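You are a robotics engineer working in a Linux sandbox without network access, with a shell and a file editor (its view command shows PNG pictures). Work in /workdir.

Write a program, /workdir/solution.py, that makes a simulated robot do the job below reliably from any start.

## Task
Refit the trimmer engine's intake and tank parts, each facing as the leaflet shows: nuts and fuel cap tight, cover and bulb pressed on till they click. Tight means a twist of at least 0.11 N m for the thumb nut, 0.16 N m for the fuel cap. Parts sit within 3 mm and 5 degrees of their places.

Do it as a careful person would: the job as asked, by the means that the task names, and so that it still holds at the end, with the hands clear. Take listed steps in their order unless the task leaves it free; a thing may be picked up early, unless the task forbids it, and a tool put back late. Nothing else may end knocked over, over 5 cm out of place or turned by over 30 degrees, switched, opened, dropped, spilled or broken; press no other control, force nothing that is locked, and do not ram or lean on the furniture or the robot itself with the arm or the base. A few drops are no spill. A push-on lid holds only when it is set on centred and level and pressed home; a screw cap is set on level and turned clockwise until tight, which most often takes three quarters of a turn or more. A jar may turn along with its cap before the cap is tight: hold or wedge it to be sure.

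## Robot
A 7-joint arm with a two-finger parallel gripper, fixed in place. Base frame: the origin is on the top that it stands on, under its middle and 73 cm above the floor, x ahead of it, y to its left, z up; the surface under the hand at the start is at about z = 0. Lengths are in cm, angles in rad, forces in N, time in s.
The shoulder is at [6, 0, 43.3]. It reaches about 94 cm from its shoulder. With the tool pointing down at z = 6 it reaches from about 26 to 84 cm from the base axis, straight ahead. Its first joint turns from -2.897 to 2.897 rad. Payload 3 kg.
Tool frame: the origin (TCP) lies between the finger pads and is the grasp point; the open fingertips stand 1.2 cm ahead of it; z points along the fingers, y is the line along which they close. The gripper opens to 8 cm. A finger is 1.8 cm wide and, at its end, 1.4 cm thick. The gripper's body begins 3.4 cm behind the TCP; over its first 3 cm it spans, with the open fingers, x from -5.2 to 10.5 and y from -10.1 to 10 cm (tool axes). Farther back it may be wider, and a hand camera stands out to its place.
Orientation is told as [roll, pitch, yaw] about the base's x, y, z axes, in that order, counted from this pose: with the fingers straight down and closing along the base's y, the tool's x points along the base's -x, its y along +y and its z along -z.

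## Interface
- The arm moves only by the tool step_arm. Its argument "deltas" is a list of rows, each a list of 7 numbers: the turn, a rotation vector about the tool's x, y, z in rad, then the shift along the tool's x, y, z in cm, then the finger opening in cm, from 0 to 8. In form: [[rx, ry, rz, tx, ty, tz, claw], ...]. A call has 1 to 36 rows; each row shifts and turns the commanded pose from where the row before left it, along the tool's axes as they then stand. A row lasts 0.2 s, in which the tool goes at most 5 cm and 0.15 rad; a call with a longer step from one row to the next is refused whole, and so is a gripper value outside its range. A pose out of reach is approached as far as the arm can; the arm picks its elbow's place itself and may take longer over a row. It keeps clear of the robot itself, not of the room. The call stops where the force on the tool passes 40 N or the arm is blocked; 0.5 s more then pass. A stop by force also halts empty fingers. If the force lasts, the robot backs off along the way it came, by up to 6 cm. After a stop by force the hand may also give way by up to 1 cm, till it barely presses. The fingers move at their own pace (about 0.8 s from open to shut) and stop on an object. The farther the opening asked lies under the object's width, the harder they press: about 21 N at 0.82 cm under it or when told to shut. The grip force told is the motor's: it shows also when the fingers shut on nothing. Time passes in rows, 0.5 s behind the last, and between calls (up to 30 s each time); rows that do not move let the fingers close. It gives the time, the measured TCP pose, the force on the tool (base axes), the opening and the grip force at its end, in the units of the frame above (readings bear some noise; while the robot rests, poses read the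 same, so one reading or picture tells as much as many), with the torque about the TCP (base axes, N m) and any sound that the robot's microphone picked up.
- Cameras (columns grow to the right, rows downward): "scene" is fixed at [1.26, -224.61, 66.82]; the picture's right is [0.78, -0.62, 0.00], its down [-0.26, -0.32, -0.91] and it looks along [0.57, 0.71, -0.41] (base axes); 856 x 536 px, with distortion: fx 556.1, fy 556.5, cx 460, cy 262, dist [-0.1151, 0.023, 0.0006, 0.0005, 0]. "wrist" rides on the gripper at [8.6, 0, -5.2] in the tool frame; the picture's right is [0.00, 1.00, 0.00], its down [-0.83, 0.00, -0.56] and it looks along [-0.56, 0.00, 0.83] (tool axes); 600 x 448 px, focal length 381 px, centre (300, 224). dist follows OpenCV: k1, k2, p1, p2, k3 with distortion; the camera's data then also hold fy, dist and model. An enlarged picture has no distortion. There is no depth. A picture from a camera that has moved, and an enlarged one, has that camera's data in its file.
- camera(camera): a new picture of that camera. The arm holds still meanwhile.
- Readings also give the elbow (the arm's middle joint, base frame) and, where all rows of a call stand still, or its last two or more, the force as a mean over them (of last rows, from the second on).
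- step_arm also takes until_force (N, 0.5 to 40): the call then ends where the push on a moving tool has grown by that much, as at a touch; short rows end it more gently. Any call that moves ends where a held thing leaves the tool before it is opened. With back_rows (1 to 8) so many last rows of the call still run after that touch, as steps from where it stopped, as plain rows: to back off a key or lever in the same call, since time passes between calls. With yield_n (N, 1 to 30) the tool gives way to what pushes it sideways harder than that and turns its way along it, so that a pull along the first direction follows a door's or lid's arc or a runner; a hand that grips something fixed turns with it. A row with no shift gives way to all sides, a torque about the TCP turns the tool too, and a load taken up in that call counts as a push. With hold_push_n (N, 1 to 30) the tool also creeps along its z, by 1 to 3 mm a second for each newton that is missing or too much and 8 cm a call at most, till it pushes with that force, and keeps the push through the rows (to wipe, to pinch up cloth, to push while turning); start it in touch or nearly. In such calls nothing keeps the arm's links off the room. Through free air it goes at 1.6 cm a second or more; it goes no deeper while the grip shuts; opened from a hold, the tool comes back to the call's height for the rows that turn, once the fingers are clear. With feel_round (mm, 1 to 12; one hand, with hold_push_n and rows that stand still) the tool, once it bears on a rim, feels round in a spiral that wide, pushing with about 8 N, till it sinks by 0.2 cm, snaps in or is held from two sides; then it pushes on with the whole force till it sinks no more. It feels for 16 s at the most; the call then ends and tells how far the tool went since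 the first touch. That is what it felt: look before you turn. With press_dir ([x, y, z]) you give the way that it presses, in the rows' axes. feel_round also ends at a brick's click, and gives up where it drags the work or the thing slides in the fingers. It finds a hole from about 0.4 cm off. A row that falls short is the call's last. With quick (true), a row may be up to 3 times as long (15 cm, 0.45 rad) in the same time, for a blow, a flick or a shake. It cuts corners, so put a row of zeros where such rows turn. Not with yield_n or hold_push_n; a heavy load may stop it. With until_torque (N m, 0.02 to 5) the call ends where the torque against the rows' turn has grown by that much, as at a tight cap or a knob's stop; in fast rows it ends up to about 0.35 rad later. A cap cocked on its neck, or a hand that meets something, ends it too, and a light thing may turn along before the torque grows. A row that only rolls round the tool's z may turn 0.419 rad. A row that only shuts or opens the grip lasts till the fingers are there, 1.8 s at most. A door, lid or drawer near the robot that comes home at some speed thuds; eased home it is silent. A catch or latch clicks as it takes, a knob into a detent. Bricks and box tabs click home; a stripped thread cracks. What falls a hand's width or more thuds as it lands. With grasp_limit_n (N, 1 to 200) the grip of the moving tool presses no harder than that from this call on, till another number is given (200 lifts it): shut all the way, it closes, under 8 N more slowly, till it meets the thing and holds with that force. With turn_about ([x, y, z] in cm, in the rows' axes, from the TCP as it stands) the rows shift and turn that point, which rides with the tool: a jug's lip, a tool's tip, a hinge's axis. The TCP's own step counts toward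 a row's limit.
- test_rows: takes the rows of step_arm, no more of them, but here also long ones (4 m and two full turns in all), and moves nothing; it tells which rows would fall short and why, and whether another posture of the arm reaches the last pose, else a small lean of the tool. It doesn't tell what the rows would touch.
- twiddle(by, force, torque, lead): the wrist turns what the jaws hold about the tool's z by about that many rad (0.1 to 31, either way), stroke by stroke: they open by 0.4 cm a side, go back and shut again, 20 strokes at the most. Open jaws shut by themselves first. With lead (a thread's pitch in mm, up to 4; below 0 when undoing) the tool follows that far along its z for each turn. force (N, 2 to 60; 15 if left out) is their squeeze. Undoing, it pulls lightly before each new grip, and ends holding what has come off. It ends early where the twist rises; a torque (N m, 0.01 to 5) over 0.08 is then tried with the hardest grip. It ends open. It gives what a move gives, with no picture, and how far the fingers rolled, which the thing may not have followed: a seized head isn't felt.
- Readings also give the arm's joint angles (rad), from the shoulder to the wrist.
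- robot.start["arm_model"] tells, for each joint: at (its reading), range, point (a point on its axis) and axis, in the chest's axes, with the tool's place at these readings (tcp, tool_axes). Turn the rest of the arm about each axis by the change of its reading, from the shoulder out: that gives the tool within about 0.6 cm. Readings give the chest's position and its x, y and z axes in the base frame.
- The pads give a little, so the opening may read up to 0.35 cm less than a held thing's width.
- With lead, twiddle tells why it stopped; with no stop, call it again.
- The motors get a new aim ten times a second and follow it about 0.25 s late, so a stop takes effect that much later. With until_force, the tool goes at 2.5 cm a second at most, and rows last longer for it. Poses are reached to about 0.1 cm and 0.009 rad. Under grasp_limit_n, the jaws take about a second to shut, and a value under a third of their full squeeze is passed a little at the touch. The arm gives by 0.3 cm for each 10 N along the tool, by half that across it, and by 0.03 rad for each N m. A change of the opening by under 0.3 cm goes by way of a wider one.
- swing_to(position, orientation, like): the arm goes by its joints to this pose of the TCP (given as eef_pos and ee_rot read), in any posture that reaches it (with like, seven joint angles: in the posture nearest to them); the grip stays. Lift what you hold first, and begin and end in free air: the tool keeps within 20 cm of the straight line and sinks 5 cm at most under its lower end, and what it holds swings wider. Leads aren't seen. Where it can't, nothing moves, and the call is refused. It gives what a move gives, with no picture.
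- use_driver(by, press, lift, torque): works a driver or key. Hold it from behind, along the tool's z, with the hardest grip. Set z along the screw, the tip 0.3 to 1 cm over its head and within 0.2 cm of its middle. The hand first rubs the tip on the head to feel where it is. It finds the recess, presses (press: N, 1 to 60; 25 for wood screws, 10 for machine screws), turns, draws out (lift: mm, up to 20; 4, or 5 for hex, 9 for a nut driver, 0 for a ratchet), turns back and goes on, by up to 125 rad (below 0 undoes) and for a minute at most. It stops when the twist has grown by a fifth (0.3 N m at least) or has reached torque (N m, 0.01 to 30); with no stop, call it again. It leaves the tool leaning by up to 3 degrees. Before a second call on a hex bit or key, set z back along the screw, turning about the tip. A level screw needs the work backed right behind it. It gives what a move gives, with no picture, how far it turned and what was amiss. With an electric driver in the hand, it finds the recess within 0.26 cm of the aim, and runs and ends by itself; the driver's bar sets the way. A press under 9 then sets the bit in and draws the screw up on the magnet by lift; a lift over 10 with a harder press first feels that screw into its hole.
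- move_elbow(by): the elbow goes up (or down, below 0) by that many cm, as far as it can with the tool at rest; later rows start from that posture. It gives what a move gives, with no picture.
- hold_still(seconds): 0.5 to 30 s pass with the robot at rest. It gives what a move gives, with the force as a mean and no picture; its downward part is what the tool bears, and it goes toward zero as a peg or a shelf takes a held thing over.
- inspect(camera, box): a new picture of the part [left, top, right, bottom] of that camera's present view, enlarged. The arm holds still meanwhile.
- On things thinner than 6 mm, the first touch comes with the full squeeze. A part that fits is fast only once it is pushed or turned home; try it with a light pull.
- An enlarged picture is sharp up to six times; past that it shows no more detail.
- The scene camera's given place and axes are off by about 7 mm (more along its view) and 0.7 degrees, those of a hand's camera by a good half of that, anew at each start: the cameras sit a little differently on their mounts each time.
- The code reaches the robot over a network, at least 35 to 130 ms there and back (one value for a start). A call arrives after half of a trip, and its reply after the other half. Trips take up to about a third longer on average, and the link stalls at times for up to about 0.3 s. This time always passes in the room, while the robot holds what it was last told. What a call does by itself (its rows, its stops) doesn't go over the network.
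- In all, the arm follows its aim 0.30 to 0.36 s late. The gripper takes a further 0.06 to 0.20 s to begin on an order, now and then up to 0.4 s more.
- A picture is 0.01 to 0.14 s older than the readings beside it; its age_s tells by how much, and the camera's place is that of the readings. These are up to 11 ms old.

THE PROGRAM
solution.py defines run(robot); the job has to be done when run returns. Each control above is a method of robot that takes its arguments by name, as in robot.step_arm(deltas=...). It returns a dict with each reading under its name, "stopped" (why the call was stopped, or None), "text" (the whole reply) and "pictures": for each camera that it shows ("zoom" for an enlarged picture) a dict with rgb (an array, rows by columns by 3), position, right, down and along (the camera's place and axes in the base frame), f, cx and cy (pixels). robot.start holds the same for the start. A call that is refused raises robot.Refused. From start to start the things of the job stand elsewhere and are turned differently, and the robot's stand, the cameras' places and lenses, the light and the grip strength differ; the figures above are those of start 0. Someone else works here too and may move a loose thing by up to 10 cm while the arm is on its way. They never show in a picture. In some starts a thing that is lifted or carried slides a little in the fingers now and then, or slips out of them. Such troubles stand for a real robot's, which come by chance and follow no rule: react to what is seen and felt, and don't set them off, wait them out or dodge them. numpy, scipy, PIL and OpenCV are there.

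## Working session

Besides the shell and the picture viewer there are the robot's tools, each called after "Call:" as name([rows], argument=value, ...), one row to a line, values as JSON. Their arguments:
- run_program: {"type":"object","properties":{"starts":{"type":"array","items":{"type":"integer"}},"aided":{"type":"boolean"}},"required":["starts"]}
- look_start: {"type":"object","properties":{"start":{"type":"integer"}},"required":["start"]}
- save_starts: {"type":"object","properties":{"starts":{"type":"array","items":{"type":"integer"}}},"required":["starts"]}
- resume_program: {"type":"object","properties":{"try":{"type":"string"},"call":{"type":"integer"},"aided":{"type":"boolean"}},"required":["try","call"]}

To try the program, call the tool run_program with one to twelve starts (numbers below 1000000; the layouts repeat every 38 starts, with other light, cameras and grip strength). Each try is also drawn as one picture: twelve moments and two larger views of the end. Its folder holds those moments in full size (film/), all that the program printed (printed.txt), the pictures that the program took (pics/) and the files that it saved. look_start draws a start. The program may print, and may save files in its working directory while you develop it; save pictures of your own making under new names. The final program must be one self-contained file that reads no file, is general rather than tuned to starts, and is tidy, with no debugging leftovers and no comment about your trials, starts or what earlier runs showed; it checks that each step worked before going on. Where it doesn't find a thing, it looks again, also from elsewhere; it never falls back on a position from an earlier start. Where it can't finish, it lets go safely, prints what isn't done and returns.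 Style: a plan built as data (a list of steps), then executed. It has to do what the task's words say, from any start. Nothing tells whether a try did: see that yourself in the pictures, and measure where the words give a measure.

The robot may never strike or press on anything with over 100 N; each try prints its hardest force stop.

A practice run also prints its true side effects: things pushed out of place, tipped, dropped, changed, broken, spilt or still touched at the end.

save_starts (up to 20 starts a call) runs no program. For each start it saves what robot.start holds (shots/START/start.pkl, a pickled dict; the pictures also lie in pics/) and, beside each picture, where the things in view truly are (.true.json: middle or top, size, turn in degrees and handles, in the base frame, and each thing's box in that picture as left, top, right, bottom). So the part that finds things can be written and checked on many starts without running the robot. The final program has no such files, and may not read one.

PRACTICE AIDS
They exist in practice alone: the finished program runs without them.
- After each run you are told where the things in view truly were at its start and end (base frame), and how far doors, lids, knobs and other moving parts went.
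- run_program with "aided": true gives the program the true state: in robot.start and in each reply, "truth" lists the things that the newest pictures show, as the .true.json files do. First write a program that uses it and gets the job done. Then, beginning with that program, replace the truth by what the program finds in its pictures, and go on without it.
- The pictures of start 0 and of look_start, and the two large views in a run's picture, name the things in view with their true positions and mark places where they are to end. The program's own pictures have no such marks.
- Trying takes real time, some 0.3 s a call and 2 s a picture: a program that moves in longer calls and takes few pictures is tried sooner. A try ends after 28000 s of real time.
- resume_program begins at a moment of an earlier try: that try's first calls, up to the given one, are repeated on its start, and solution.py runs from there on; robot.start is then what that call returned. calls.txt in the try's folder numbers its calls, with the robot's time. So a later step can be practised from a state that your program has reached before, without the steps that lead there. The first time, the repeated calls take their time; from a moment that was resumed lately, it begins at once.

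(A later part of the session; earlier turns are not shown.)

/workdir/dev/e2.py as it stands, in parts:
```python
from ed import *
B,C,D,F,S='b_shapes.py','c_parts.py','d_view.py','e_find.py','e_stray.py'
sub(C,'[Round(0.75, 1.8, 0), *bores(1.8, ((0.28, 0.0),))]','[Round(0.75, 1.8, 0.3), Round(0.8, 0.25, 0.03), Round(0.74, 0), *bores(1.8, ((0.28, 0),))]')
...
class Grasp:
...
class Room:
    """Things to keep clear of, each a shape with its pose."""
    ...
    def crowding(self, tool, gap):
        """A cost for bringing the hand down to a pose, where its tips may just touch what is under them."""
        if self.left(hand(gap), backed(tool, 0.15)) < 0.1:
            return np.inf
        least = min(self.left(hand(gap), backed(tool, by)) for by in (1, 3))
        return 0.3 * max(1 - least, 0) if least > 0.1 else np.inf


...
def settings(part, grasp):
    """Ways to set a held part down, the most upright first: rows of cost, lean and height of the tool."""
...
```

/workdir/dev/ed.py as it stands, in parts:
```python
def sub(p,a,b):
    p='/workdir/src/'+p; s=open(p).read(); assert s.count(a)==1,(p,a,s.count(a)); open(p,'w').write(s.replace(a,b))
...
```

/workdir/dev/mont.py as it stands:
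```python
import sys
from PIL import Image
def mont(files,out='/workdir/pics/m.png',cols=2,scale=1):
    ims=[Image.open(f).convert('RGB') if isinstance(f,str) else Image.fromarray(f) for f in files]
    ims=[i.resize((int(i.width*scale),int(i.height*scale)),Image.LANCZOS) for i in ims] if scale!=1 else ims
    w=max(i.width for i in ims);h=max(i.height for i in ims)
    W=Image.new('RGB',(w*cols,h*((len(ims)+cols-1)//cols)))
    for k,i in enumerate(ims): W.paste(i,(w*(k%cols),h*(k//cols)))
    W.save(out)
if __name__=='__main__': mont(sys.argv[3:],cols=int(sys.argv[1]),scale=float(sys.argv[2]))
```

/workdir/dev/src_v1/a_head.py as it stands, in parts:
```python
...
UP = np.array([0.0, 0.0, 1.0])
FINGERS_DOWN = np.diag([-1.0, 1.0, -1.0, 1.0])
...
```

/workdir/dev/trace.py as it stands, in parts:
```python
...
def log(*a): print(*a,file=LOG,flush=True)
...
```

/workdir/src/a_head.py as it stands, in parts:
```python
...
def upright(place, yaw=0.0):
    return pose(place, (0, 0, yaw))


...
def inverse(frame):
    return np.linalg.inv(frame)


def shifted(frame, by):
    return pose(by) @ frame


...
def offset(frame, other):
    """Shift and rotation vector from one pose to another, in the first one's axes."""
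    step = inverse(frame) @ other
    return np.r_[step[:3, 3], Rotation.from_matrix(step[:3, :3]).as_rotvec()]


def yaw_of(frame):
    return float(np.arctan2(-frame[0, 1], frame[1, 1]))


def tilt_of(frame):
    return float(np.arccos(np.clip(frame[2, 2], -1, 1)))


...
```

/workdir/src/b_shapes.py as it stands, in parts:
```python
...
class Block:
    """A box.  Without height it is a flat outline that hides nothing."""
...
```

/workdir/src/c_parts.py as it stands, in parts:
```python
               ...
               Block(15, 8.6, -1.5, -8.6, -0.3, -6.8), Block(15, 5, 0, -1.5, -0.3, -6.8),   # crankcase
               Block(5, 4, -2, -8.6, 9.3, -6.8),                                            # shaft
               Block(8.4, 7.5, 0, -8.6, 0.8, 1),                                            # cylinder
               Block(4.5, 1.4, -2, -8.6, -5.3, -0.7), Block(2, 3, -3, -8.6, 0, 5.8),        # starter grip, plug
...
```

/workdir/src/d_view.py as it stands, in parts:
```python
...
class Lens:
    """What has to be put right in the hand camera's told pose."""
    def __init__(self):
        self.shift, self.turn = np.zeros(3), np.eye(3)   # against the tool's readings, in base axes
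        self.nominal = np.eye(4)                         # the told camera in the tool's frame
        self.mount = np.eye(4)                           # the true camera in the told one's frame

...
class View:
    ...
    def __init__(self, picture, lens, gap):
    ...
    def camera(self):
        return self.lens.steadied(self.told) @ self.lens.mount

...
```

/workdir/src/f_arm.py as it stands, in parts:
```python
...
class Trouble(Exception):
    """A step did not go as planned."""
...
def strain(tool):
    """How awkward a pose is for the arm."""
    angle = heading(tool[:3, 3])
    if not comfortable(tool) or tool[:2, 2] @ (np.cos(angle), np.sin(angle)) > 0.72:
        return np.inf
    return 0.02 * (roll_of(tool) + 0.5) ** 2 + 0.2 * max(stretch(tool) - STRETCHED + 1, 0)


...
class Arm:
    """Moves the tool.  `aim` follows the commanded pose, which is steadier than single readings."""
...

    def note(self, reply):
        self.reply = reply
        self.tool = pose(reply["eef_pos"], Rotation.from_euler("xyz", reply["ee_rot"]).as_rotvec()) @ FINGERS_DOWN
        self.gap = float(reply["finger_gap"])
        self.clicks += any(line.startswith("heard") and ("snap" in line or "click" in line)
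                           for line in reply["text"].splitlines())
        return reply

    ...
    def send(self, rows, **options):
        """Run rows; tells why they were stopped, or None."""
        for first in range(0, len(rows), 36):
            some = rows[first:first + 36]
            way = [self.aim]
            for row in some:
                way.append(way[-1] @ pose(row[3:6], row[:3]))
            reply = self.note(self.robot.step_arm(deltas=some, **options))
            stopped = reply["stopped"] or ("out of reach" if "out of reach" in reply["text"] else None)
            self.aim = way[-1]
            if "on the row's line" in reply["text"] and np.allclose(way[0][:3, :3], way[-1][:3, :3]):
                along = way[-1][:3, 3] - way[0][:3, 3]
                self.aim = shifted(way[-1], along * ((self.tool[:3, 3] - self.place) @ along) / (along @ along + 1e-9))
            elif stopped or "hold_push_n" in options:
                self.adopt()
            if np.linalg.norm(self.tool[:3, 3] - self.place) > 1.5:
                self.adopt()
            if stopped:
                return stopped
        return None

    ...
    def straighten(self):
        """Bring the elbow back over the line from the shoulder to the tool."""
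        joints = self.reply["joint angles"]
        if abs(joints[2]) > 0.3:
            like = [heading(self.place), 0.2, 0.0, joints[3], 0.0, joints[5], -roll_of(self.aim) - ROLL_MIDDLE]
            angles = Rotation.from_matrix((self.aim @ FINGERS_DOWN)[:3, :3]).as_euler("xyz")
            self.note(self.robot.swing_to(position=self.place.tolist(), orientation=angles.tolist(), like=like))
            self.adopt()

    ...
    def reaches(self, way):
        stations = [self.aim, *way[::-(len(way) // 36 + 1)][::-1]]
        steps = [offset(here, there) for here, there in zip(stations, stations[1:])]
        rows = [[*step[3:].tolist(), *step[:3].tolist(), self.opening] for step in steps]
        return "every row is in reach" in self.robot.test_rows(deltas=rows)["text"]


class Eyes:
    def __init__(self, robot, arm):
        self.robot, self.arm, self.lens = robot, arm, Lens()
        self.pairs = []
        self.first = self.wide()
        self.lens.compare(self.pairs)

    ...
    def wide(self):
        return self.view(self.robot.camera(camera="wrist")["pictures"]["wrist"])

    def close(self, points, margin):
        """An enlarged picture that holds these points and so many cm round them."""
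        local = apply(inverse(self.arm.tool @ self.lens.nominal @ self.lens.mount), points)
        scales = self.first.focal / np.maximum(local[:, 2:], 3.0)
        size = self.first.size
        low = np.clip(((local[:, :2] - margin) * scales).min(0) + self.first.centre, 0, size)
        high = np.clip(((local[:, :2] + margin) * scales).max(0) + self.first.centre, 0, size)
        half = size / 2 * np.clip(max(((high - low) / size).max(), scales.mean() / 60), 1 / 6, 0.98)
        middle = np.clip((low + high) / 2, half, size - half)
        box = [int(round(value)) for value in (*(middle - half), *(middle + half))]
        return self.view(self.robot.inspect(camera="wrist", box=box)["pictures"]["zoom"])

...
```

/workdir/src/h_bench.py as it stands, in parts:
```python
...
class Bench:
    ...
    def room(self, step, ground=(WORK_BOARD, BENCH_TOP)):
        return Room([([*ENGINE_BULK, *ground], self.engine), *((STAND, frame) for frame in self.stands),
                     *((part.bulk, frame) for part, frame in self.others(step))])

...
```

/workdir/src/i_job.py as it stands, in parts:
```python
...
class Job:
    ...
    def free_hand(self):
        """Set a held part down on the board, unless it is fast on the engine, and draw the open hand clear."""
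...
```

```bash
cd /workdir && cat src/i_job.py
```

```text
# ---------------------------------------------------------------- the job

ATTEMPTS = 6
PROBES = [np.zeros(3), np.zeros(3), *ring(0.12, 0, count=6), *ring(0.24, 0, count=12)]


class Job:
    def __init__(self, robot):
        self.arm = Arm(robot)
        self.eyes = Eyes(robot, self.arm)
        self.bench = Bench(self.arm, self.eyes)
        self.holding = None     # the step whose part is in the hand
        self.held = None        # that part's pose in the tool's frame
        self.tried = []         # tool poses at which the present step's part was gone for

    # ------------------------------------------------------------ choosing

    def best_seat(self, step, held):
        """Of the turns in which the part fits its seat, the one that suits the hand best, after its cost."""
        part, room, choices = step.part, self.bench.room(step), []
        for turn in np.arange(0, WHOLE - 0.01, part.period or np.pi / 12):
            seat = self.bench.seat(step) @ upright((0, 0, 0), turn)
            tool = seat @ inverse(held)
            choices.append((strain(tool) + (0 if part.period else min(room.crowding(tool, part.width), 9)), seat))
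        return min(choices, key=first_of)

    def best_grasp(self, step, grasps):
        """The cheapest of some grasps that the hand has room and reach for, or None."""
        arm, bench, choices = self.arm, self.bench, []
        frame, room = bench.loose[step], bench.room(step)
        for cost, grasp in grasps:
            tool = frame @ grasp.tool
            if tool[2, 2] < -0.5:
                cost += sum(np.abs(tool - other).max() < 0.4 for other in self.tried) / 2
                choices.append((cost + strain(tool) + 0.1 * bench.trespass(tool), grasp))
        itself, least, best = Room([(step.part.bulk, frame)]), np.inf, None
        for cost, grasp in sorted(choices, key=first_of):
            tool, gap = frame @ grasp.tool, grasp.width + PLAYS[0]
            if cost >= least:
                break
            if itself.left(hand(gap), tool) > 0.05 and np.isfinite(room.crowding(tool, gap) + strain(backed(tool, 2.5))):
                cost, play = min((cost + room.crowding(tool, grasp.width + play) + 0.4 / play - 0.25, play)
                                 for play in PLAYS)
                if cost < least and arm.reaches(route(arm.aim, backed(tool, 2.5), bench.cruise) + [tool]):
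                    least, best = cost, replace(grasp, play=play)
        return best

    def best_setting(self, step):
        """The tool's pose in which to set the held part down on the board, as upright as can be."""
        arm, bench, part = self.arm, self.bench, step.part
        room, spots = bench.room(step), list(bench.free_spots(step))
        for _, lean, height in settings(part, Grasp(inverse(self.held), arm.gap)):
            choices = []
            for (cost, spot), yaw in product(spots, np.arange(0, WHOLE, np.pi / 8)):
                tool = tool_pose(spot + height * UP, yaw, lean)
                cost += strain(tool) + 0.2 * bench.trespass(tool)
                cost += 0.1 * abs(wrap(yaw_of(tool @ self.held) - yaw_of(bench.engine), part.period or 0.01))
                choices.append((cost + room.crowding(tool, arm.gap + 1) if cost < 8 else np.inf, tool))
            for cost, tool in sorted(choices, key=first_of)[:12]:
                if cost < 8 and arm.reaches(route(arm.aim, tool, bench.cruise + 7)):
                    return tool
        raise Trouble("there is no place to set it down")

    # ------------------------------------------------------------ taking and moving a part

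    def take(self, step, grasp):
        arm, bench = self.arm, self.bench
        frame = bench.loose[step]
        tool = frame @ grasp.tool
        self.tried.append(tool)
        clear = wire(step.part.bulk, frame)[:, 2].max() - wire(fingers(0), tool)[:, 2].min() + 0.5
        arm.opening = round(min(grasp.width + grasp.play, 8.0), 2)
        self.approach(backed(tool, clear + 3), bench.cruise)
        arm.creep(eased(backed(self.look_again(step) @ grasp.tool, clear)))
        tool = self.look_again(step) @ grasp.tool
        if bench.room(step).left(hand(arm.opening), tool) > 0.1:
            arm.creep(tool)
        else:
            arm.creep(backed(tool, 0.35))
            arm.push(backed(tool, -0.2), 0.03, until_force=2, yield_n=8)
        arm.grip(0)
        self.holding, self.held = step, inverse(arm.tool) @ bench.loose[step]
        if arm.gap < min(grasp.width, step.part.height, step.part.width) - 0.35:
            raise Trouble("the fingers closed on nothing")

    def approach(self, tool, height):
        """Travel to a pose; where unknown things may stand, feel the way down."""
        if self.bench.trespass(tool):
            self.arm.travel(shifted(tool, max(height - tool[2, 3], 0) * UP), height)
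            self.arm.go(eased(tool), pace=0.5, until_force=8)
        else:
            self.arm.travel(tool, height)

    def lift(self):
        """Draw the held part up, clear of what it lies on or in."""
        studs = wire(ENGINE_BULK[-2:], self.bench.engine)
        frame, rise = self.arm.aim @ self.held, 2.2
        if distances(self.holding.part.bulk, frame, studs).min() < 0.5:
            rise = max(studs[:, 2].max() - frame[2, 3] + 1.5, rise)
        self.arm.go(shifted(self.arm.aim, rise * UP), pace=0.5, until_force=12)

    def look_again(self, step):
        part, frame = step.part, self.bench.loose[step]
        view = self.eyes.study(part.shape, frame, 1.3)
        fitted, fit = fit_level(view, part, frame, 0.8, 0.1)
        if fit < 0.42:
            raise Trouble("it is not where it was last seen")
        self.bench.loose[step] = likeliest(view, part, fitted, frame, 0.06, 0.03)
        return self.bench.loose[step]

    def holds(self, part):
        return self.arm.opening == 0 and abs(self.arm.gap - part.width + 0.08) < 0.3

    def look_in_hand(self, part, lifted=True):
        """Measure how the part sits between the fingers, where it may have slid."""
        view = self.eyes.study(part.shape, self.arm.tool @ self.held)
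        tool = view.tool
        before = tool @ self.held
        kept = refine([view], part.shape, before, (0.1, 0.03, 0.1, 0.003, 0.002, 0.005), tool)
        slid = sweep(view, part.shape, before, (1.0, 0, 1.0, 0, 0.3, 0), tool)
        slid = refine([view], part.shape, slid, (0.3, 0.03, 0.3, 0.005, 0.1, 0.005), tool)
        fits = [support(view, part.shape, frame) for frame in (kept, slid)]
        if max(fits) < 0.35 or not self.holds(part):
            raise Trouble("it does not sit between the fingers as it should")
        fitted = slid if fits[1] > fits[0] + 0.1 else kept
        self.held = inverse(tool) @ likeliest(view, part, fitted, before, 0.06, 0.1 if lifted else 0.03)

    def set_down(self):
        arm, step = self.arm, self.holding
        tool = self.best_setting(step)
        self.approach(shifted(tool, 3 * UP), self.bench.cruise + 7)
        arm.push(shifted(tool, -0.3 * UP), 0.1, until_force=3)
        self.bench.loose[step] = arm.tool @ self.held
        self.release(1.2)
        arm.push(arm.aim @ pose((0, 0, -6)), 0.4, until_force=10)
        arm.go(shifted(arm.aim, 5 * UP), pace=1)

    def release(self, play):
        self.arm.grip(self.arm.gap + play)
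        self.holding = self.held = None

    def rearrange(self, step):
        """Move a part that cannot be fitted as it lies to a free place, turning it towards upright.

        If the hand cannot get at it at all, move a neighbour.
        """
        bench = self.bench
        gaps = {other: distances(other.part.bulk, frame, wire(step.part.bulk, bench.loose[step])).min()
                for other, frame in bench.loose.items() if other is not step}
        for other in [step, *(other for other in sorted(gaps, key=gaps.get) if gaps[other] < 3)]:
            grasp = self.best_grasp(other, any_grasps(other.part, bench.loose[other]))
            if grasp:
                self.take(other, grasp)
                self.lift()
                self.set_down()
                self.rest()
                return bench.survey(lost=other)
        raise Trouble("there is no way to get hold of it")

    def take_for_fitting(self, step):
        part = step.part
        grasps = [(cost + (self.best_seat(step, inverse(grasp.tool))[0] if part.period else 0), grasp)
                  for cost, grasp in fitting_grasps(part)]
        for _ in range(4):
            grasp = self.best_grasp(step, grasps)
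            if grasp:
                self.take(step, grasp)
                self.held[1, 3] = 0
                return self.look_in_hand(part, lifted=False)
            self.rearrange(step)
        raise Trouble("it does not come to lie as it should")

    # ------------------------------------------------------------ fitting it

    def height(self, step):
        """Of the held part over its seat."""
        return (self.arm.tool @ self.held)[2, 3] - self.bench.seat(step)[2, 3]

    def set_on(self, step):
        """Carry the part over and lower it lightly, trying a little aside wherever it catches."""
        arm, seat = self.arm, self.best_seat(step, self.held)[1]
        stud_tips = apply(self.bench.engine, dots((-2.2, 2.2), (0,), STUD_TIP))

        def over(height, aside=0.0):
            return seat @ pose(height * UP + aside) @ inverse(self.held)

        arm.travel(over(step.entry + 2.0), self.bench.cruise)
        start, clicks = step.entry + 0.3, arm.clicks
        for aside in PROBES:
            self.look_in_hand(step.part)
            lowest = -0.2 if step.press else step.perch - 0.3
            if np.isclose(step.entry + step.seat[2], STUD_TIP):     # the palm has to stay over the studs
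                lowest = max(lowest, (3.6 + apply(inverse(over(0)), stud_tips)[:, 2].min()) / over(0)[2, 2])
            arm.creep(over(start, aside))
            if not arm.push(over(max(start - 0.8, lowest), aside), 0.06, rest=0, until_force=5, yield_n=6):
                arm.push(over(lowest, aside), 0.12, until_force=5, yield_n=3)
            if self.height(step) < max(lowest + 0.2, step.perch + (0.25 if step.perch else 0.7)):
                return
            if step.press and arm.clicks > clicks:
                return
            start = self.height(step) + 0.3
            arm.push(over(start, aside), 0.15, yield_n=3)
        raise Trouble("it does not go on")

    def press_home(self, step, clicks):
        arm = self.arm
        for turn in (0, 0.015, -0.03):
            if arm.clicks > clicks:
                break
            arm.push(arm.aim @ upright((0, 0, 0), turn), 0.1)
            arm.send(arm.still(4), hold_push_n=step.press, feel_round=3, press_dir=(-arm.aim[2, :3]).tolist())
        arm.push(shifted(arm.aim, -0.8 * UP), 0.06, until_force=step.press / 2)
        if arm.clicks == clicks and self.height(step) > 0.15:
            raise Trouble("it did not click")

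    def screw_home(self, step):
        """Turn stroke by stroke until the twist rises, then on in small steps until it is ample."""
        arm, part = self.arm, step.part
        place = self.bench.seat(step)[:3, 3] + (step.perch + part.tips + 1.2) * UP
        first, count = self.stroke(step, place)
        arm.grip(part.width + 1)
        arm.creep(shifted(arm.aim, (part.height - part.tips + 0.3) * UP))
        arm.go(tool_pose((*place[:2], arm.place[2]), first))
        arm.creep(tool_pose(place, first))
        depths = np.minimum(np.arange(0, 2 * step.perch + step.lead, 0.2 * step.lead / WHOLE), step.perch).round(2)
        for done in range(0, len(depths) - count, count):
            arm.grip(0)
            if not self.holds(part):
                raise Trouble("it is not on its thread")
            sinks = np.diff(depths[done:done + count + 1]).tolist()
            if arm.send([[0, 0, 0.2, 0, 0, sink, 0] for sink in sinks], until_torque=step.twist):
                arm.grip(part.width + 1)
                arm.go(tool_pose(arm.place, first - 0.8))
                arm.grip(0)
                if self.tighten(step):
                    return
            arm.grip(part.width + 1)
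            arm.go(tool_pose((*place[:2], arm.place[2]), first))
        raise Trouble("it does not get tight")

    def stroke(self, step, place):
        """The yaw at which the longest free stroke begins, and its length in rows of 0.2 rad."""
        room = self.bench.room(step)
        yaws = heading(place) + ROLL_MIDDLE + np.arange(2.4, -2.41, -0.2)
        free = [room.left(hand(step.part.width + 1), tool_pose(place, yaw)) > 0.3 for yaw in yaws]
        lengths = [(free[first:] + [False]).index(False) for first in range(len(free))]
        if max(lengths) < 8:
            raise Trouble("there is no room to turn it")
        return yaws[np.argmax(lengths)], max(lengths) - 1

    def tighten(self, step):
        """Turn on until the twist is ample.  A weak grip slips before that; then the twist that it reached counts."""
        twists = [0.0] * 3
        for _ in range(24):
            self.arm.send([[0, 0, 0.025, 0, 0, 0, 0]] * 2)
            twists.append(self.arm.reply["ft_torque"][2])
            if twists[-1] > 3 * step.twist or np.mean(twists[-3:]) > 1.6 * step.twist:
                return True
        return sliding_window_view(twists, 4).mean(1).max() > 1.2 * step.twist

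    def let_go(self, step):
        self.release(1.25)
        top = self.bench.seat(step)[2, 3] + max(step.entry, step.part.height)
        self.arm.go(shifted(self.arm.aim, (top + 3.5 - self.arm.place[2]) * UP), pace=0.8)

    def seated(self, step):
        part, seat = step.part, self.bench.seat(step)
        self.arm.grip(8)
        view = self.eyes.study(part.shape, seat, 1.3)
        frame = refine([view], part.shape, seat, (0.1, 0.1, 0.2, 0.02, 0.02, 0.03))
        error = offset(seat, frame)
        return (support(view, part.shape, frame) > 0.35 and
                np.linalg.norm(error[:3]) < 0.3 and np.linalg.norm(error[3:]) < 0.08)

    def fit(self, step):
        arm, bench = self.arm, self.bench
        if step.in_box and bench.box is None:
            bench.measure_box()
        if step not in bench.loose:
            raise Trouble("it is not to be seen")
        clicks = arm.clicks
        if not bench.arrived(step):
            self.take_for_fitting(step)
            self.lift()
            self.set_on(step)
            bench.loose[step] = bench.seat(step)
        elif step.press:
            self.take_for_fitting(step)
        elif step.twist:
            self.hover(bench.seat(step)[:3, 3] + 6 * UP)
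        else:
            return
        if step.press:
            self.press_home(step, clicks)
        if step.twist:
            self.screw_home(step)
        self.let_go(step)
        if not self.seated(step):
            raise Trouble("it does not sit in its place")

    # ------------------------------------------------------------ step by step

    def hover(self, place):
        self.arm.travel(tool_pose(place, heading(place) + 0.3), self.bench.cruise)

    def rest(self):
        self.hover(apply(self.bench.engine, (0, -7, 14)))
        self.arm.straighten()

    def free_hand(self):
        """Set a held part down on the board, unless it is fast on the engine, and draw the open hand clear."""
        arm = self.arm
        if self.holding and arm.gap > 0.1 and not self.bench.arrived(self.holding):
            with suppress(Trouble):
                self.lift()
                self.set_down()
        if arm.opening == 0:
            self.release(1.0)
        arm.push(backed(arm.aim, 3), 0.3, yield_n=4)
        self.rest()
        arm.grip(8)

    def carry_out(self, step):
        self.tried = []
        for attempt in range(ATTEMPTS):
            try:
                if attempt:
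                    self.free_hand()
                    self.bench.survey(lost=step)
                self.fit(step)
                self.rest()
            except Trouble as trouble:
                print(f"{step.part.name}: {trouble}")
            else:
                self.bench.done.append(step)
                del self.bench.loose[step]
                return
        self.free_hand()
        raise Trouble(f"the {step.part.name} could not be fitted")


def run(robot):
    job = Job(robot)
    try:
        job.bench.find_engine()
        job.bench.survey()
        for step in PLAN:
            job.carry_out(step)
        print("All parts are fitted.")
    except (Trouble, robot.Refused) as trouble:
        left = [step.part.name for step in PLAN if step not in job.bench.done]
        print(f"Stopped: {trouble}. Not done: {', '.join(left)}.")
```

```bash
cd /workdir && cat dev/trace.py dev/drops.py dev/ed.py mkt.sh lg.sh sum.sh dev/par.sh dev/dr.py dev/f3.py dev/g1.py; ls runs | tail -30
```

```text
import pickle, sys as _sys, time as _time
np.set_printoptions(suppress=True,precision=3,linewidth=170)
LOG=open('log.txt','w')
def log(*a): print(*a,file=LOG,flush=True)
SKIP=('time','eef_pos','ee_rot','force','ft_torque','finger_gap','gripper_force','joint angles','elbow','chest','joints allow','mean force')
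_note=Arm.note
def note(self,r):
    log('    .',r['time'],r['eef_pos'],r['ee_rot'],'F',r.get('mean force',r['force']),'T',r['ft_torque'],'g',r['finger_gap'],r['gripper_force'],'q',np.round(r['joint angles'],2).tolist(),[l for l in r['text'].split('\n') if not l.startswith(SKIP)] or '')
    return _note(self,r)
Arm.note=note
REC=[]; PICS=[]; JOB=[]; _view=Eyes.view
def t_view(self,p):
    v=_view(self,p); v.number=len(PICS); PICS.append(dict(p,rgb=cv2.imencode('.png',p['rgb'][...,:3])[1],gap=v.gap,tool=self.arm.tool)); return v
Eyes.view=t_view
ALL={id(p.shape):p for p in [s.part for s in PLAN]+[ENGINE]}
_support=support
def support(view,shape,frame,*a,**k):
    s=_support(view,shape,frame,*a,**k); f=_sys._getframe(1)
    while not 'self' in f.f_locals and f.f_back: f=f.f_back
    tag=f.f_code.co_name; name=ALL[id(shape)].name if id(shape) in ALL else '?'
    if tag!='measure_engine': log('SEE',tag,name,'pic',view.number,round(s,2),frame[:3,3],'yaw',round(np.degrees(yaw_of(frame)),1),'tilt',round(np.degrees(tilt_of(frame)),1))
    REC.append((tag,name,view.number,s,frame)); return s
def wrap_method(name):
    old=getattr(Job,name)
    def new(self,*a,**k):
        what=a[0].part.name if a and isinstance(a[0],Step) else ''
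        if name=='fit': log('STEP',what)
        h=self.held
        try: r=old(self,*a,**k)
        except Trouble as t:
            if not getattr(t,'seen',0):
                t.seen=1; log('TROUBLE',name,what,t)
            raise
        extra=''
        if name=='look_in_hand' and h is not None: extra=offset(np.eye(4),self.held@inverse(h))
        if name=='measure_engine': extra=(self.engine[:3,3],round(np.degrees(yaw_of(self.engine)),2),offset(np.eye(4),self.eyes.lens.mount))
        if name=='measure_box': extra=offset(self.engine,self.box)
        log('DID',name,what,r if np.isscalar(r) or isinstance(r,tuple) else '',extra); return r
    setattr(Job,name,new)
for _n in 'measure_engine measure_box survey take look_in_hand height set_on press_home screw_home stroke tighten let_go seated fit free_hand carry_out recover right_up search'.split():
    if hasattr(Job,_n): wrap_method(_n)
_init=Job.__init__
def t_init(self,robot): JOB.append(self); _init(self,robot)
Job.__init__=t_init
_run=run
def run(robot):
    try: _run(robot)
    finally:
        job=JOB[0]; log('CPU',_time.process_time()); pickle.dump((REC,PICS,job.eyes.lens.__dict__,job.engine,job.box),open('rec.pkl','wb'))
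def _run(robot):
    job=Job(robot); job.find_engine(); job.box=job.engine; arm,eyes=job.arm,job.eyes
    rng=np.random.default_rng(int(abs(robot.start['eef_pos'][0]*1000)))
    def tour():
        vs=[job.look_down(apply(job.engine,(*spot,BOARD)),42,job.cruise) for spot in LOOKOUTS]; return [v and v.number for v in vs]
    OUT=[]; job.survey(); before=tour()
    for k in rng.permutation(12)[:9]:
        step=PLAN[k]; part=step.part
        try:
            job.rest(); job.take(step)
            way=route(arm.aim,job.best_seat(step,job.held)[1]@pose(UP*(step.entry+2))@inverse(job.held),job.cruise)
            rows=arm.rows(way,3.5); n=int(rng.integers(len(rows)//3,len(rows)))
            arm.send(rows[:n]+arm.still(1)); at=arm.tool@job.held; arm.grip(8); job.held=None; job.rest()
        except Trouble as t:
            job.free_hand(step); job.survey(); before=tour(); continue
        del job.loose[step]
        after=tour(); T=[]
        for spot in ((0,-7),(24,-7),(-24,-7),(-14,-20),(14,5)):
            job.look_down(apply(job.engine,(*spot,BOARD)),42,job.cruise)
            T=[t for t in robot.camera(camera='wrist')['truth'] if t['name']==part.name and not any(np.linalg.norm(np.array(t['centre'][:2])-c)<.4 for c in [f[:2,3] for f in job.loose.values()]+[o['truth']['centre'][:2] for o in OUT if o['truth'] and o['truth']['name']==part.name])]
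            if T: break
        close=[]
        if T:
            c=np.array(T[0]['centre'])+rng.normal(0,.4,3)
            for turn,lean in ((0,.6),(-1.2,.15),(0.1,.15),(1.6,.15),(3,.15)):
                tool=eyes.aimed(c,34,heading(c)+turn,lean)
                if comfortable(tool) and arm.reaches(route(arm.aim,tool,job.cruise)):
                    arm.travel(tool,job.cruise); close.append(eyes.close(c[None],part.radius+2).number)
        log('DROP',part.name,n,len(rows),at[:3,3],T)
        OUT.append(dict(k=k,before=before,after=after,truth=T[0] if T else None,close=close,loose={PLAN.index(s):f for s,f in job.loose.items()})); before=after
        pickle.dump(OUT,open('drops.pkl','wb'))
def sub(p,a,b):
    p='/workdir/src/'+p; s=open(p).read(); assert s.count(a)==1,(p,a,s.count(a)); open(p,'w').write(s.replace(a,b))
def between(p,a,b,new):
    p='/workdir/src/'+p; s=open(p).read(); assert s.count(a)==1,(p,a,s.count(a)); i=s.index(a); j=s.index(b,i+1) if b else len(s); open(p,'w').write(s[:i]+new+s[j:])
J,H,G,A='i_job.py','h_bench.py','g_grasp.py','f_arm.py'
#!/bin/bash
cd /workdir; cat src/*.py dev/trace.py ${1:+dev/$1.py} > solution.py; python3 -c "import ast;ast.parse(open('solution.py').read())"
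#!/bin/bash
# compact log
R=${2:-$(ls -d /workdir/runs/* | tail -1)}
sed -E 's/ q \[[^]]*\]//; s/; the commanded pose[^"'"'"']*(.s line, as far along as the tool got)?//; s/the force on the tool changed by as much as was asked/FORCE/; s/, /,/g' $R/log.txt | cut -c1-${1:-260}
#!/bin/bash
# per-step in-hand supports and heights
grep -E "STEP|DID height|SEE look_in_hand|SEE seated" $1/log.txt | uniq | awk '/STEP/{printf "\n%s %s:",$2,$3} /SEE look/{for(i=1;i<=NF;i++) if($i=="pic") printf " %s",$(i+2)} /SEE seated/{for(i=1;i<=NF;i++) if($i=="pic") printf " S=%s",$(i+2)} /DID height/{printf " h=%.2f",$NF}'; echo
#!/bin/bash
export OMP_NUM_THREADS=1 OPENBLAS_NUM_THREADS=1
f=$1; shift; python3 $f 0 "$@" > /tmp/a 2>&1 & python3 $f 1 "$@" > /tmp/b 2>&1; wait; sort -n -s /tmp/a /tmp/b
from sv import *
def drops(pat='027_*'):
    for f in sorted(glob.glob(f'/workdir/runs/{pat}/drops.pkl')):
        run=f.split('/')[-2]; r=load(run)
        D=pickle.load(open(f,'rb'))
        for i,d in enumerate(D):
            d['run'],d['r'],d['i'],d['part'],d['first']=run,r,i,PLAN[d['k']].part,D[0]['before']; yield d
if __name__=='__main__':
    D=list(drops())
    print(D[0]['truth'])
    for n,d in enumerate(D):
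        t=d['truth']
        print(n,d['run'][9:],d['part'].name,t and (apply(inverse(E0),t['centre']).round(1).tolist(),{k:v for k,v in t.items() if 'tilt' in k or 'tip' in k}),len(d['close']))
from dr import *
cv2.setNumThreads(1)
D=list(drops())
for n,d in list(enumerate(D))[int(sys.argv[1])::2]:
    if not d['close']: continue
    r=d['r']; t=time.time(); part=d['part']; T=d['truth']
    pairs=[(r.view(a),r.view(b)) for a,b in zip(d['after'],d['before']) if a and b]
    P=arrivals(pairs,part,r.engine,[]); k=np.argmin([np.linalg.norm(p-T['centre']) for p in P])
    s,f=fit_anyhow([r.view(k) for k in d['close']],part,P[k],[])
    print(n,part.name[-8:],k,np.linalg.norm(P[k]-T['centre']).round(1),round(s,2),'err',np.linalg.norm(apply(f,part.middle)-T['centre']).round(1),'tilt',round(np.degrees(tilt_of(f))),T['tilt'],f'{time.time()-t:.0f}s',flush=True)
    pickle.dump(f,open(f'fits/f{n}.pkl','wb'))
from dr import *
class FA:
    aim=tool_pose((50,15,25),.6); gap=3
    def reaches(self,w): return True
def mkjob(engine,loose):
    job=Job.__new__(Job); job.arm=FA(); job.bench=b=Bench(job.arm,None); job.tried=[]; b.engine=b.box=engine; b.loose=loose
    b.stands=[upright(TRUE[p][0],np.pi/4) for p in (GASKET,CHOKE)]; return job
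def tell(g,f):
    t=f@g.tool; o=offset(upright(t[:3,3],yaw_of(t)),t@FINGERS_DOWN)[3:]
    return f'w{g.width:.1f} p{g.play} yaw{yaw_of(t)-np.pi/4:.1f} roll{o[0]:.2f} lean{o[1]:.2f}'
if __name__=='__main__':
  D=list(drops())
  if sys.argv[1]=='0':
    for k,step in enumerate(PLAN):
        job=mkjob(E0,{s:upright(TRUE[s.part][1 if i==6 else 0],np.pi/4) for i,s in enumerate(PLAN) if i>=k}); job.bench.done=PLAN[:k]; t=time.time(); part=step.part
        g=job.best_grasp(step,[(c+(job.best_seat(step,inverse(g.tool))[0] if part.period else 0),g) for c,g in fitting_grasps(part)])
        print(-1,part.name,tell(g,job.bench.loose[step]),round(job.best_seat(step,inverse(g.tool))[0],2),f'tres {job.bench.trespass(job.bench.loose[step]@g.tool):.1f} {time.time()-t:.0f}s', job.stroke(step,job.bench.seat(step)[:3,3]+(step.perch+part.tips+1.2)*UP) if step.twist else '')
  for n,d in list(enumerate(D))[int(sys.argv[1])::2]:
    if not d['close']: continue
    step=PLAN[d['k']]; part=step.part; f=pickle.load(open(f'fits/f{n}.pkl','rb'))
    if n in (20,35,49): f=f@pose(part.height*UP,(np.pi,0,0))
    if n==20: f=refine([d['r'].view(k) for k in d['close']],part.shape,f,(1,1,1,.3,.3,.3),None,FAR)
    job=mkjob(d['r'].engine,{**{PLAN[k]:v for k,v in d['loose'].items()},step:f}); t=time.time()
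    if job.bench.arrived(step): print(n,part.name,'ARRIVED'); continue
    g=job.best_grasp(step,[(c+(job.best_seat(step,inverse(g.tool))[0] if part.period else 0),g) for c,g in fitting_grasps(part)])
    s='fit '+tell(g,f) if g else None
    if not g:
        g=job.best_grasp(step,any_grasps(part,f)); s='NONE'
        if g:
            job.held=inverse(g.tool); job.arm.gap=g.width; tool=job.best_setting(step)
            s='MOVE '+tell(g,f)+f' -> tilt {np.degrees(tilt_of(tool@job.held)):.0f} '+tell(Grasp(tool,0),np.eye(4))[9:]+f' at {apply(inverse(E0),tool[:3,3]).round(0)[:2]}'
    print(n,part.name[-8:],round(np.degrees(tilt_of(f))),s,f'{time.time()-t:.0f}s',flush=True)
025_start4
025_start5
026_start10
026_start11
026_start12
026_start13
026_start14
026_start15
026_start16
026_start3
026_start7
026_start9
027_start10
027_start11
027_start15
027_start3
027_start4
027_start5
028_start17
028_start18
028_start19
028_start20
028_start21
028_start22
028_start23
028_start24
028_start25
028_start26
028_start27
028_start28
```

```bash
cd /workdir && cat dev/sv.py dev/show.py dev/lib.py; ls runs/028_start20 runs/028_start20/film; df -h /workdir
```

```text
from lib import *
E0=upright((46.15,20.3,11),np.pi/4)
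TRUE={GASKET:[(38.01,-14.99,3.0)],SPACER:[(37.47,0.01,1.2)],CARBURETTOR:[(28.96,-7.78,1.2)],CHOKE:[(43.19,-9.84,3.0)],AIR_BOX:[(25.45,4.25,1.2)],FILTER:[(68.92,30.76,1.2)],NUT:[(73.17,20.17,1.2),(77.4,24.4,1.2)],COVER:[(61.49,38.88,1.2)],STRAINER:[(83.4,30.43,1.2)],CAP:[(77.82,38.23,1.2)],BULB:[(71.07,44.94,1.2)],ENGINE:[(46.15,20.3,11)]}
def mkview(p,lens):
    return View(dict(p,rgb=cv2.imdecode(p['rgb'],1)),lens,p['gap'])
def load_sv(f):
    P=pickle.load(open(f,'rb')); lens=Lens(); vs=[mkview(p,lens) for p in P]; lens.compare([(p['tool'],v.told) for p,v in zip(P,vs)]); return vs
SV={f.split('/')[-2]:f for f in sorted(glob.glob('/workdir/runs/*/sv.pkl'))}
def load(run):
    REC,PICS,L,engine,*rest=pickle.load(open(f'/workdir/runs/{run}/rec.pkl','rb')); lens=Lens(); lens.__dict__.update(L)
    class R: pass
    r=R(); r.rec,r.pics,r.lens,r.engine=REC,PICS,lens,engine; r.view=lambda n:mkview(PICS[n],lens); return r
PARTS={p.name:p for p in TRUE}
def sheet(ims,cols=3):
    ims=ims+[0*ims[0]]*(-len(ims)%cols)
    cv2.imwrite('/workdir/pics/m.png',np.vstack([np.hstack(ims[i:i+cols]) for i in range(0,len(ims),cols)])[...,::-1])
from sv import *
# usage: show.py run:pic ... 
ims=[];R={}
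for a in sys.argv[1:]:
    run,ns=a.split(':'); r=R.setdefault(run,None) or load(run); R[run]=r
    for n in map(int,ns.split(',')):
        xs=[x for x in r.rec if x[2]==n and x[1] in PARTS]
        ims.append(overlay(r.view(n),*[(PARTS[x[1]].shape,x[4]) for x in xs[-2:]],tag=f'{run[4:]} {n} '+' '.join(f'{x[0]} {x[3]:.2f}' for x in xs[-2:]),gamma=.8))
sheet(ims)
import glob,json,pickle,sys,os,time
sys.path.insert(0,'/workdir/dev')
from mont import mont
exec(''.join(open(f).read() for f in sorted(glob.glob('/workdir/src/*.py'))))
np.set_printoptions(suppress=True,precision=3,linewidth=170)
def overlay(view,*pairs,gamma=.7,tag=''):
    im=(255*(view.rgb/255)**gamma).astype(np.uint8)
    for (shape,frame),c in zip(pairs,[(255,0,255),(0,255,255),(0,255,0)]*20):
        for u in view.pixels(view.outline(shape,frame)[0]): cv2.circle(im,tuple((u*16).astype(int)),11,c,-1,cv2.LINE_AA,4)
    cv2.putText(im,tag,(4,16),0,.55,(255,255,0),1,cv2.LINE_AA)
    return im
runs/028_start20:
calls.txt
film
film.png
log.txt
pics
printed.txt
rec.pkl
solution.py

runs/028_start20/film:
00_0s.png
01_20s.png
02_42s.png
03_66s.png
04_86s.png
05_102s.png
06_126s.png
07_150s.png
08_177s.png
09_209s.png
10_247s.png
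11_277s.png
Filesystem      Size  Used Avail Use% Mounted on
/dev/vda        252G  4.9G   77G   6% /
```

```bash
cd /workdir/dev && cat > /tmp/e.py <<'EOF'
from ed import *
# refusals become trouble
sub(A,'''    def note(self, reply):
''','''    def call(self, control, **arguments):
        try:
            return getattr(self.robot, control)(**arguments)
        except self.robot.Refused as refusal:
            raise Trouble(f"{control} was refused ({refusal})") from refusal

    def note(self, reply):
''')
sub(A,'self.robot.step_arm(deltas=some, **options)','self.call("step_arm", deltas=some, **options)')
sub(A,'self.robot.swing_to(position','self.call("swing_to", position')
sub(A,'self.robot.test_rows(deltas=rows)','self.call("test_rows", deltas=rows)')
sub(A,'''    def __init__(self, robot, arm):
        self.robot, self.arm, self.lens = robot, arm, Lens()
''','''    def __init__(self, arm):
        self.arm, self.lens = arm, Lens()
''')
sub(A,'self.robot.camera(camera="wrist")','self.arm.call("camera", camera="wrist")')
sub(A,'self.robot.inspect(camera="wrist", box=box)','self.arm.call("inspect", camera="wrist", box=box)')
sub(J,'Eyes(robot, self.arm)','Eyes(self.arm)')
sub(J,'''            choices.append((strain(tool) + (0 if part.period else min(room.crowding(tool, part.width), 9)), seat))
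''','''            crowding = 0 if part.period else min(room.crowding(shifted(tool, 0.7 * UP), part.width), 9)
            choices.append((strain(tool) + crowding, seat))
''')
sub(J,'''        itself, least, best = Room([(step.part.bulk, frame)]), np.inf, None
''','''        itself, least, best, refusals = Room([(step.part.bulk, frame)]), np.inf, None, 0
''')
sub(J,'''            if cost >= least:
''','''            if cost >= least or refusals > 60:
''')
sub(J,'''                    least, best = cost, replace(grasp, play=play)
''','''                    least, best = cost, replace(grasp, play=play)
                refusals += cost < least
''')
sub(J,'''settings(part, Grasp(inverse(self.held), arm.gap)):''','''settings(part, Grasp(inverse(self.held), arm.gap))[::2]:''')
sub(J,'''sorted(choices, key=first_of)[:12]:''','''sorted(choices, key=first_of)[:8]:''')
sub(J,'''        self.free_hand()
        raise Trouble(f"the''','''        with suppress(Trouble):
            self.free_hand()
        raise Trouble(f"the''')
sub(J,'except (Trouble, robot.Refused) as trouble','except Trouble as trouble')
sub('c_parts.py','''               Block(5, 4, -2, -8.6, 9.3, -6.8),                                            # shaft
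''','''               Block(5, 4, -2, -8.6, 9.3, -6.8), Block(3, 6.5, -5.6, -8.6, 9.5, -6.8),      # shaft, its cradle
''')
EOF
python3 /tmp/e.py 2>&1 || PYTHONPATH=. python3 /tmp/e.py
python3 - <<'EOF'
s=open('/workdir/dev/trace.py').read()
i=s.index('def wrap_method'); j=s.index('_init=Job.__init__')
s=s[:i]+'''def tellp(t):
    o=offset(upright(t[:3,3],yaw_of(t)),t@FINGERS_DOWN)[3:]
    return f'{t[:3,3].round(1).tolist()} yaw{yaw_of(t):.2f} roll{o[0]:.2f} lean{o[1]:.2f}'
def tellf(f): return f'{f[:3,3].round(2).tolist()} yaw {np.degrees(yaw_of(f)):.0f} tilt {np.degrees(tilt_of(f)):.0f}' if f is not None else None
def wrap_method(C,name):
    old=getattr(C,name)
    def new(self,*a,**k):
        what=a[0].part.name if a and isinstance(a[0],Step) else ''
        if name=='fit': log('STEP',what)
        h=JOB[0].held
        try: r=old(self,*a,**k)
        except Trouble as t:
            if not getattr(t,'seen',0):
                t.seen=1; log('TROUBLE',name,what,t,'call',NCALL[0])
            raise
        extra=''
        if name=='look_in_hand' and h is not None: extra=offset(np.eye(4),self.held@inverse(h))
        if name=='measure_engine': extra=(self.engine[:3,3],round(np.degrees(yaw_of(self.engine)),2),offset(np.eye(4),self.eyes.lens.mount))
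        if name=='measure_box': extra=offset(self.engine,self.box)
        if name=='best_grasp' and r: extra=f'w{r.width:.2f} play{r.play} '+tellp(self.bench.loose[a[0]]@r.tool)
        if name=='best_setting': extra=tellp(r)+' part '+tellf(r@self.held)
        if name=='examine': extra=f'at {a[1].round(1).tolist()} credit {r[0]:.2f} {tellf(r[1])} pic {len(PICS)-1}'
        if name=='stroke': extra=r
        if name in('carry_out','survey'): extra=f'call {NCALL[0]}'
        log('DID',name,what,r if np.isscalar(r) else '',extra); return r
    setattr(C,name,new)
for _n in 'best_grasp best_setting take set_down rearrange look_in_hand height set_on press_home screw_home stroke tighten let_go seated fit free_hand carry_out'.split(): wrap_method(Job,_n)
for _n in 'measure_engine measure_box survey examine'.split(): wrap_method(Bench,_n)
NCALL=[0]; _call=Arm.call
def t_call(self,control,**k):
    NCALL[0]+=1; r=_call(self,control,**k)
    if control=='test_rows' and 'every row is in reach' not in r['text']: log('    UNREACH',r['text'][:160].replace('\\n',' '))
    return r
Arm.call=t_call
'''+s[j:]
s=s.replace("if tag!='measure_engine': log","if tag not in('measure_engine','examine'): log").replace('job.engine,job.box','job.bench.engine,job.bench.box')
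open('/workdir/dev/trace.py','w').write(s)
EOF
cd /workdir; tail -5 runs/028_start20/calls.txt | cut -c1-200; grep -B3 -A2 -m1 TROUBLE runs/028_start20/log.txt runs/028_start22/log.txt runs/026_start14/log.txt runs/026_start16/log.txt | cut -c1-420; ./mkt.sh
```

```text
Traceback (most recent call last):
  File "/tmp/e.py", line 1, in <module>
    from ed import *
ModuleNotFoundError: No module named 'ed'
353 271.4 s camera
354 273.0 s step_arm
355 273.1 s test_rows
356 276.2 s step_arm
357 277.4 s step_arm
runs/028_start20/log.txt-    . 77.4 [38.09, -14.95, 5.68] [0.002, 0.002, 0.785] F [0.02, -0.21, -0.07] T [-0.01, 0.03, -0.01] g 3.11 41.0 q [-0.42, 0.59, 0.17, 2.63, 0.97, -0.11, -2.02] 
runs/028_start20/log.txt-DID take intake gasket  
runs/028_start20/log.txt-    . 80.3 [42.96, -5.69, 23.64] [0.0, 0.005, 0.785] F [-0.3, -0.3, 0.3] T [0.01, -0.01, 0.0] g 0.0 30.1 q [0.45, -0.13, -0.64, 2.8, -0.19, 0.45, -0.8] ['heard: thud', 'stopped in row 12: the held thing left the tool; the commanded pose is now the measured one']
runs/028_start20/log.txt:TROUBLE set_on intake gasket a move was cut short (stopped in row 12: the held thing left the tool; the commanded pose is now the measured one)
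runs/028_start20/log.txt-    . 81.9 [42.93, -5.89, 23.65] [0.0, 0.005, 0.783] F [-0.05, -0.16, 0.05] T [0.0, -0.03, -0.01] g 4.21 0.0 q [0.44, -0.13, -0.64, 2.8, -0.19, 0.45, -0.81] 
runs/028_start20/log.txt-    . 84.7 [51.06, 15.3, 24.88] [0.004, -0.002, 0.626] F [0.27, 0.31, 0.04] T [-0.03, -0.02, -0.02] g 4.21 0.0 q [0.68, 0.11, -0.34, 2.48, 0.08, 0.56, -0.36] 
--
runs/028_start22/log.txt-    . 126.4 [37.43, 0.02, 4.97] [0.002, -0.005, 0.791] F [0.06, -0.03, -0.12] T [0.0, -0.01, 0.0] g 3.2 32.9 q [-0.09, 0.6, 0.14, 2.8, 0.28, -0.26, -1.03] 
runs/028_start22/log.txt-DID take spacer block  
runs/028_start22/log.txt-    . 130.0 [43.57, 14.01, 23.46] [0.0, -0.004, 0.789] F [0.0, 0.4, 0.0] T [-0.01, -0.01, -0.01] g 0.0 25.5 q [0.41, -0.04, -0.05, 2.73, 0.0, 0.44, -0.43] ['heard: thud', 'stopped in row 15: the held thing left the tool; the commanded pose is now the measured one']
runs/028_start22/log.txt:TROUBLE set_on spacer block a move was cut short (stopped in row 15: the held thing left the tool; the commanded pose is now the measured one)
runs/028_start22/log.txt-    . 131.6 [43.58, 13.92, 23.48] [0.0, -0.004, 0.789] F [0.03, -0.24, 0.03] T [0.01, -0.05, 0.0] g 4.16 0.1 q [0.41, -0.04, -0.05, 2.73, -0.0, 0.45, -0.44] 
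runs/028_start22/log.txt-    . 133.4 [51.09, 15.25, 25.04] [0.002, 0.0, 0.632] F [0.77, -0.07, 0.13] T [-0.01, -0.01, -0.02] g 4.16 0.1 q [0.39, 0.1, -0.06, 2.48, 0.02, 0.56, -0.32] 
--
runs/026_start14/log.txt-STEP spacer block
runs/026_start14/log.txt-    . 108.0 [37.35, 0.05, 7.53] [-0.002, -0.002, 0.784] F [0.43, -0.06, -0.41] T [-0.01, 0.0, 0.01] g 4.81 0.2 q [-0.06, 0.48, 0.13, 2.85, 0.3, -0.2, -1.03] 
runs/026_start14/log.txt-SEE look_again spacer block pic 47 0.1 [38.607 -0.372  1.156] yaw 44.2 tilt 0.0
runs/026_start14/log.txt:TROUBLE take spacer block it is no longer where it was seen
runs/026_start14/log.txt-    . 109.5 [37.35, 0.05, 7.53] [-0.002, -0.002, 0.784] F [0.04, 0.09, 0.1] T [-0.01, 0.01, -0.01] g 5.78 0.0 q [-0.06, 0.48, 0.13, 2.85, 0.3, -0.2, -1.03] 
runs/026_start14/log.txt-    . 113.3 [51.24, 15.41, 25.02] [0.0, 0.001, 0.627] F [0.19, 0.39, 0.16] T [0.01, 0.01, 0.0] g 5.78 0.0 q [0.46, 0.11, -0.13, 2.47, 0.02, 0.56, -0.32] 
--
runs/026_start16/log.txt-DID measure_box   [ 0.06   0.053  0.045 -0.     0.    -0.007]
runs/026_start16/log.txt-    . 697.1 [68.99, 30.73, 7.79] [0.001, 0.0, 0.785] F [-0.03, -0.12, -0.43] T [0.0, -0.02, -0.01] g 5.71 0.0 q [0.46, 1.0, -0.0, 1.48, 0.0, 0.67, -0.34] 
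runs/026_start16/log.txt-SEE look_again air filter pic 80 0.14 [69.203 30.979  1.13 ] yaw 44.5 tilt 0.0
runs/026_start16/log.txt:TROUBLE take air filter it is no longer where it was seen
runs/026_start16/log.txt-    . 698.7 [69.0, 30.74, 7.8] [0.001, 0.0, 0.785] F [0.32, 0.19, 0.14] T [-0.02, 0.01, 0.01] g 6.73 0.0 q [0.46, 1.0, -0.0, 1.48, 0.0, 0.67, -0.34] 
runs/026_start16/log.txt-    . 702.7 [51.07, 15.31, 24.87] [0.0, 0.001, 0.625] F [-0.64, -0.52, 0.06] T [0.0, -0.01, -0.01] g 6.73 0.1 q [0.37, 0.11, -0.04, 2.48, 0.01, 0.56, -0.3] 
```

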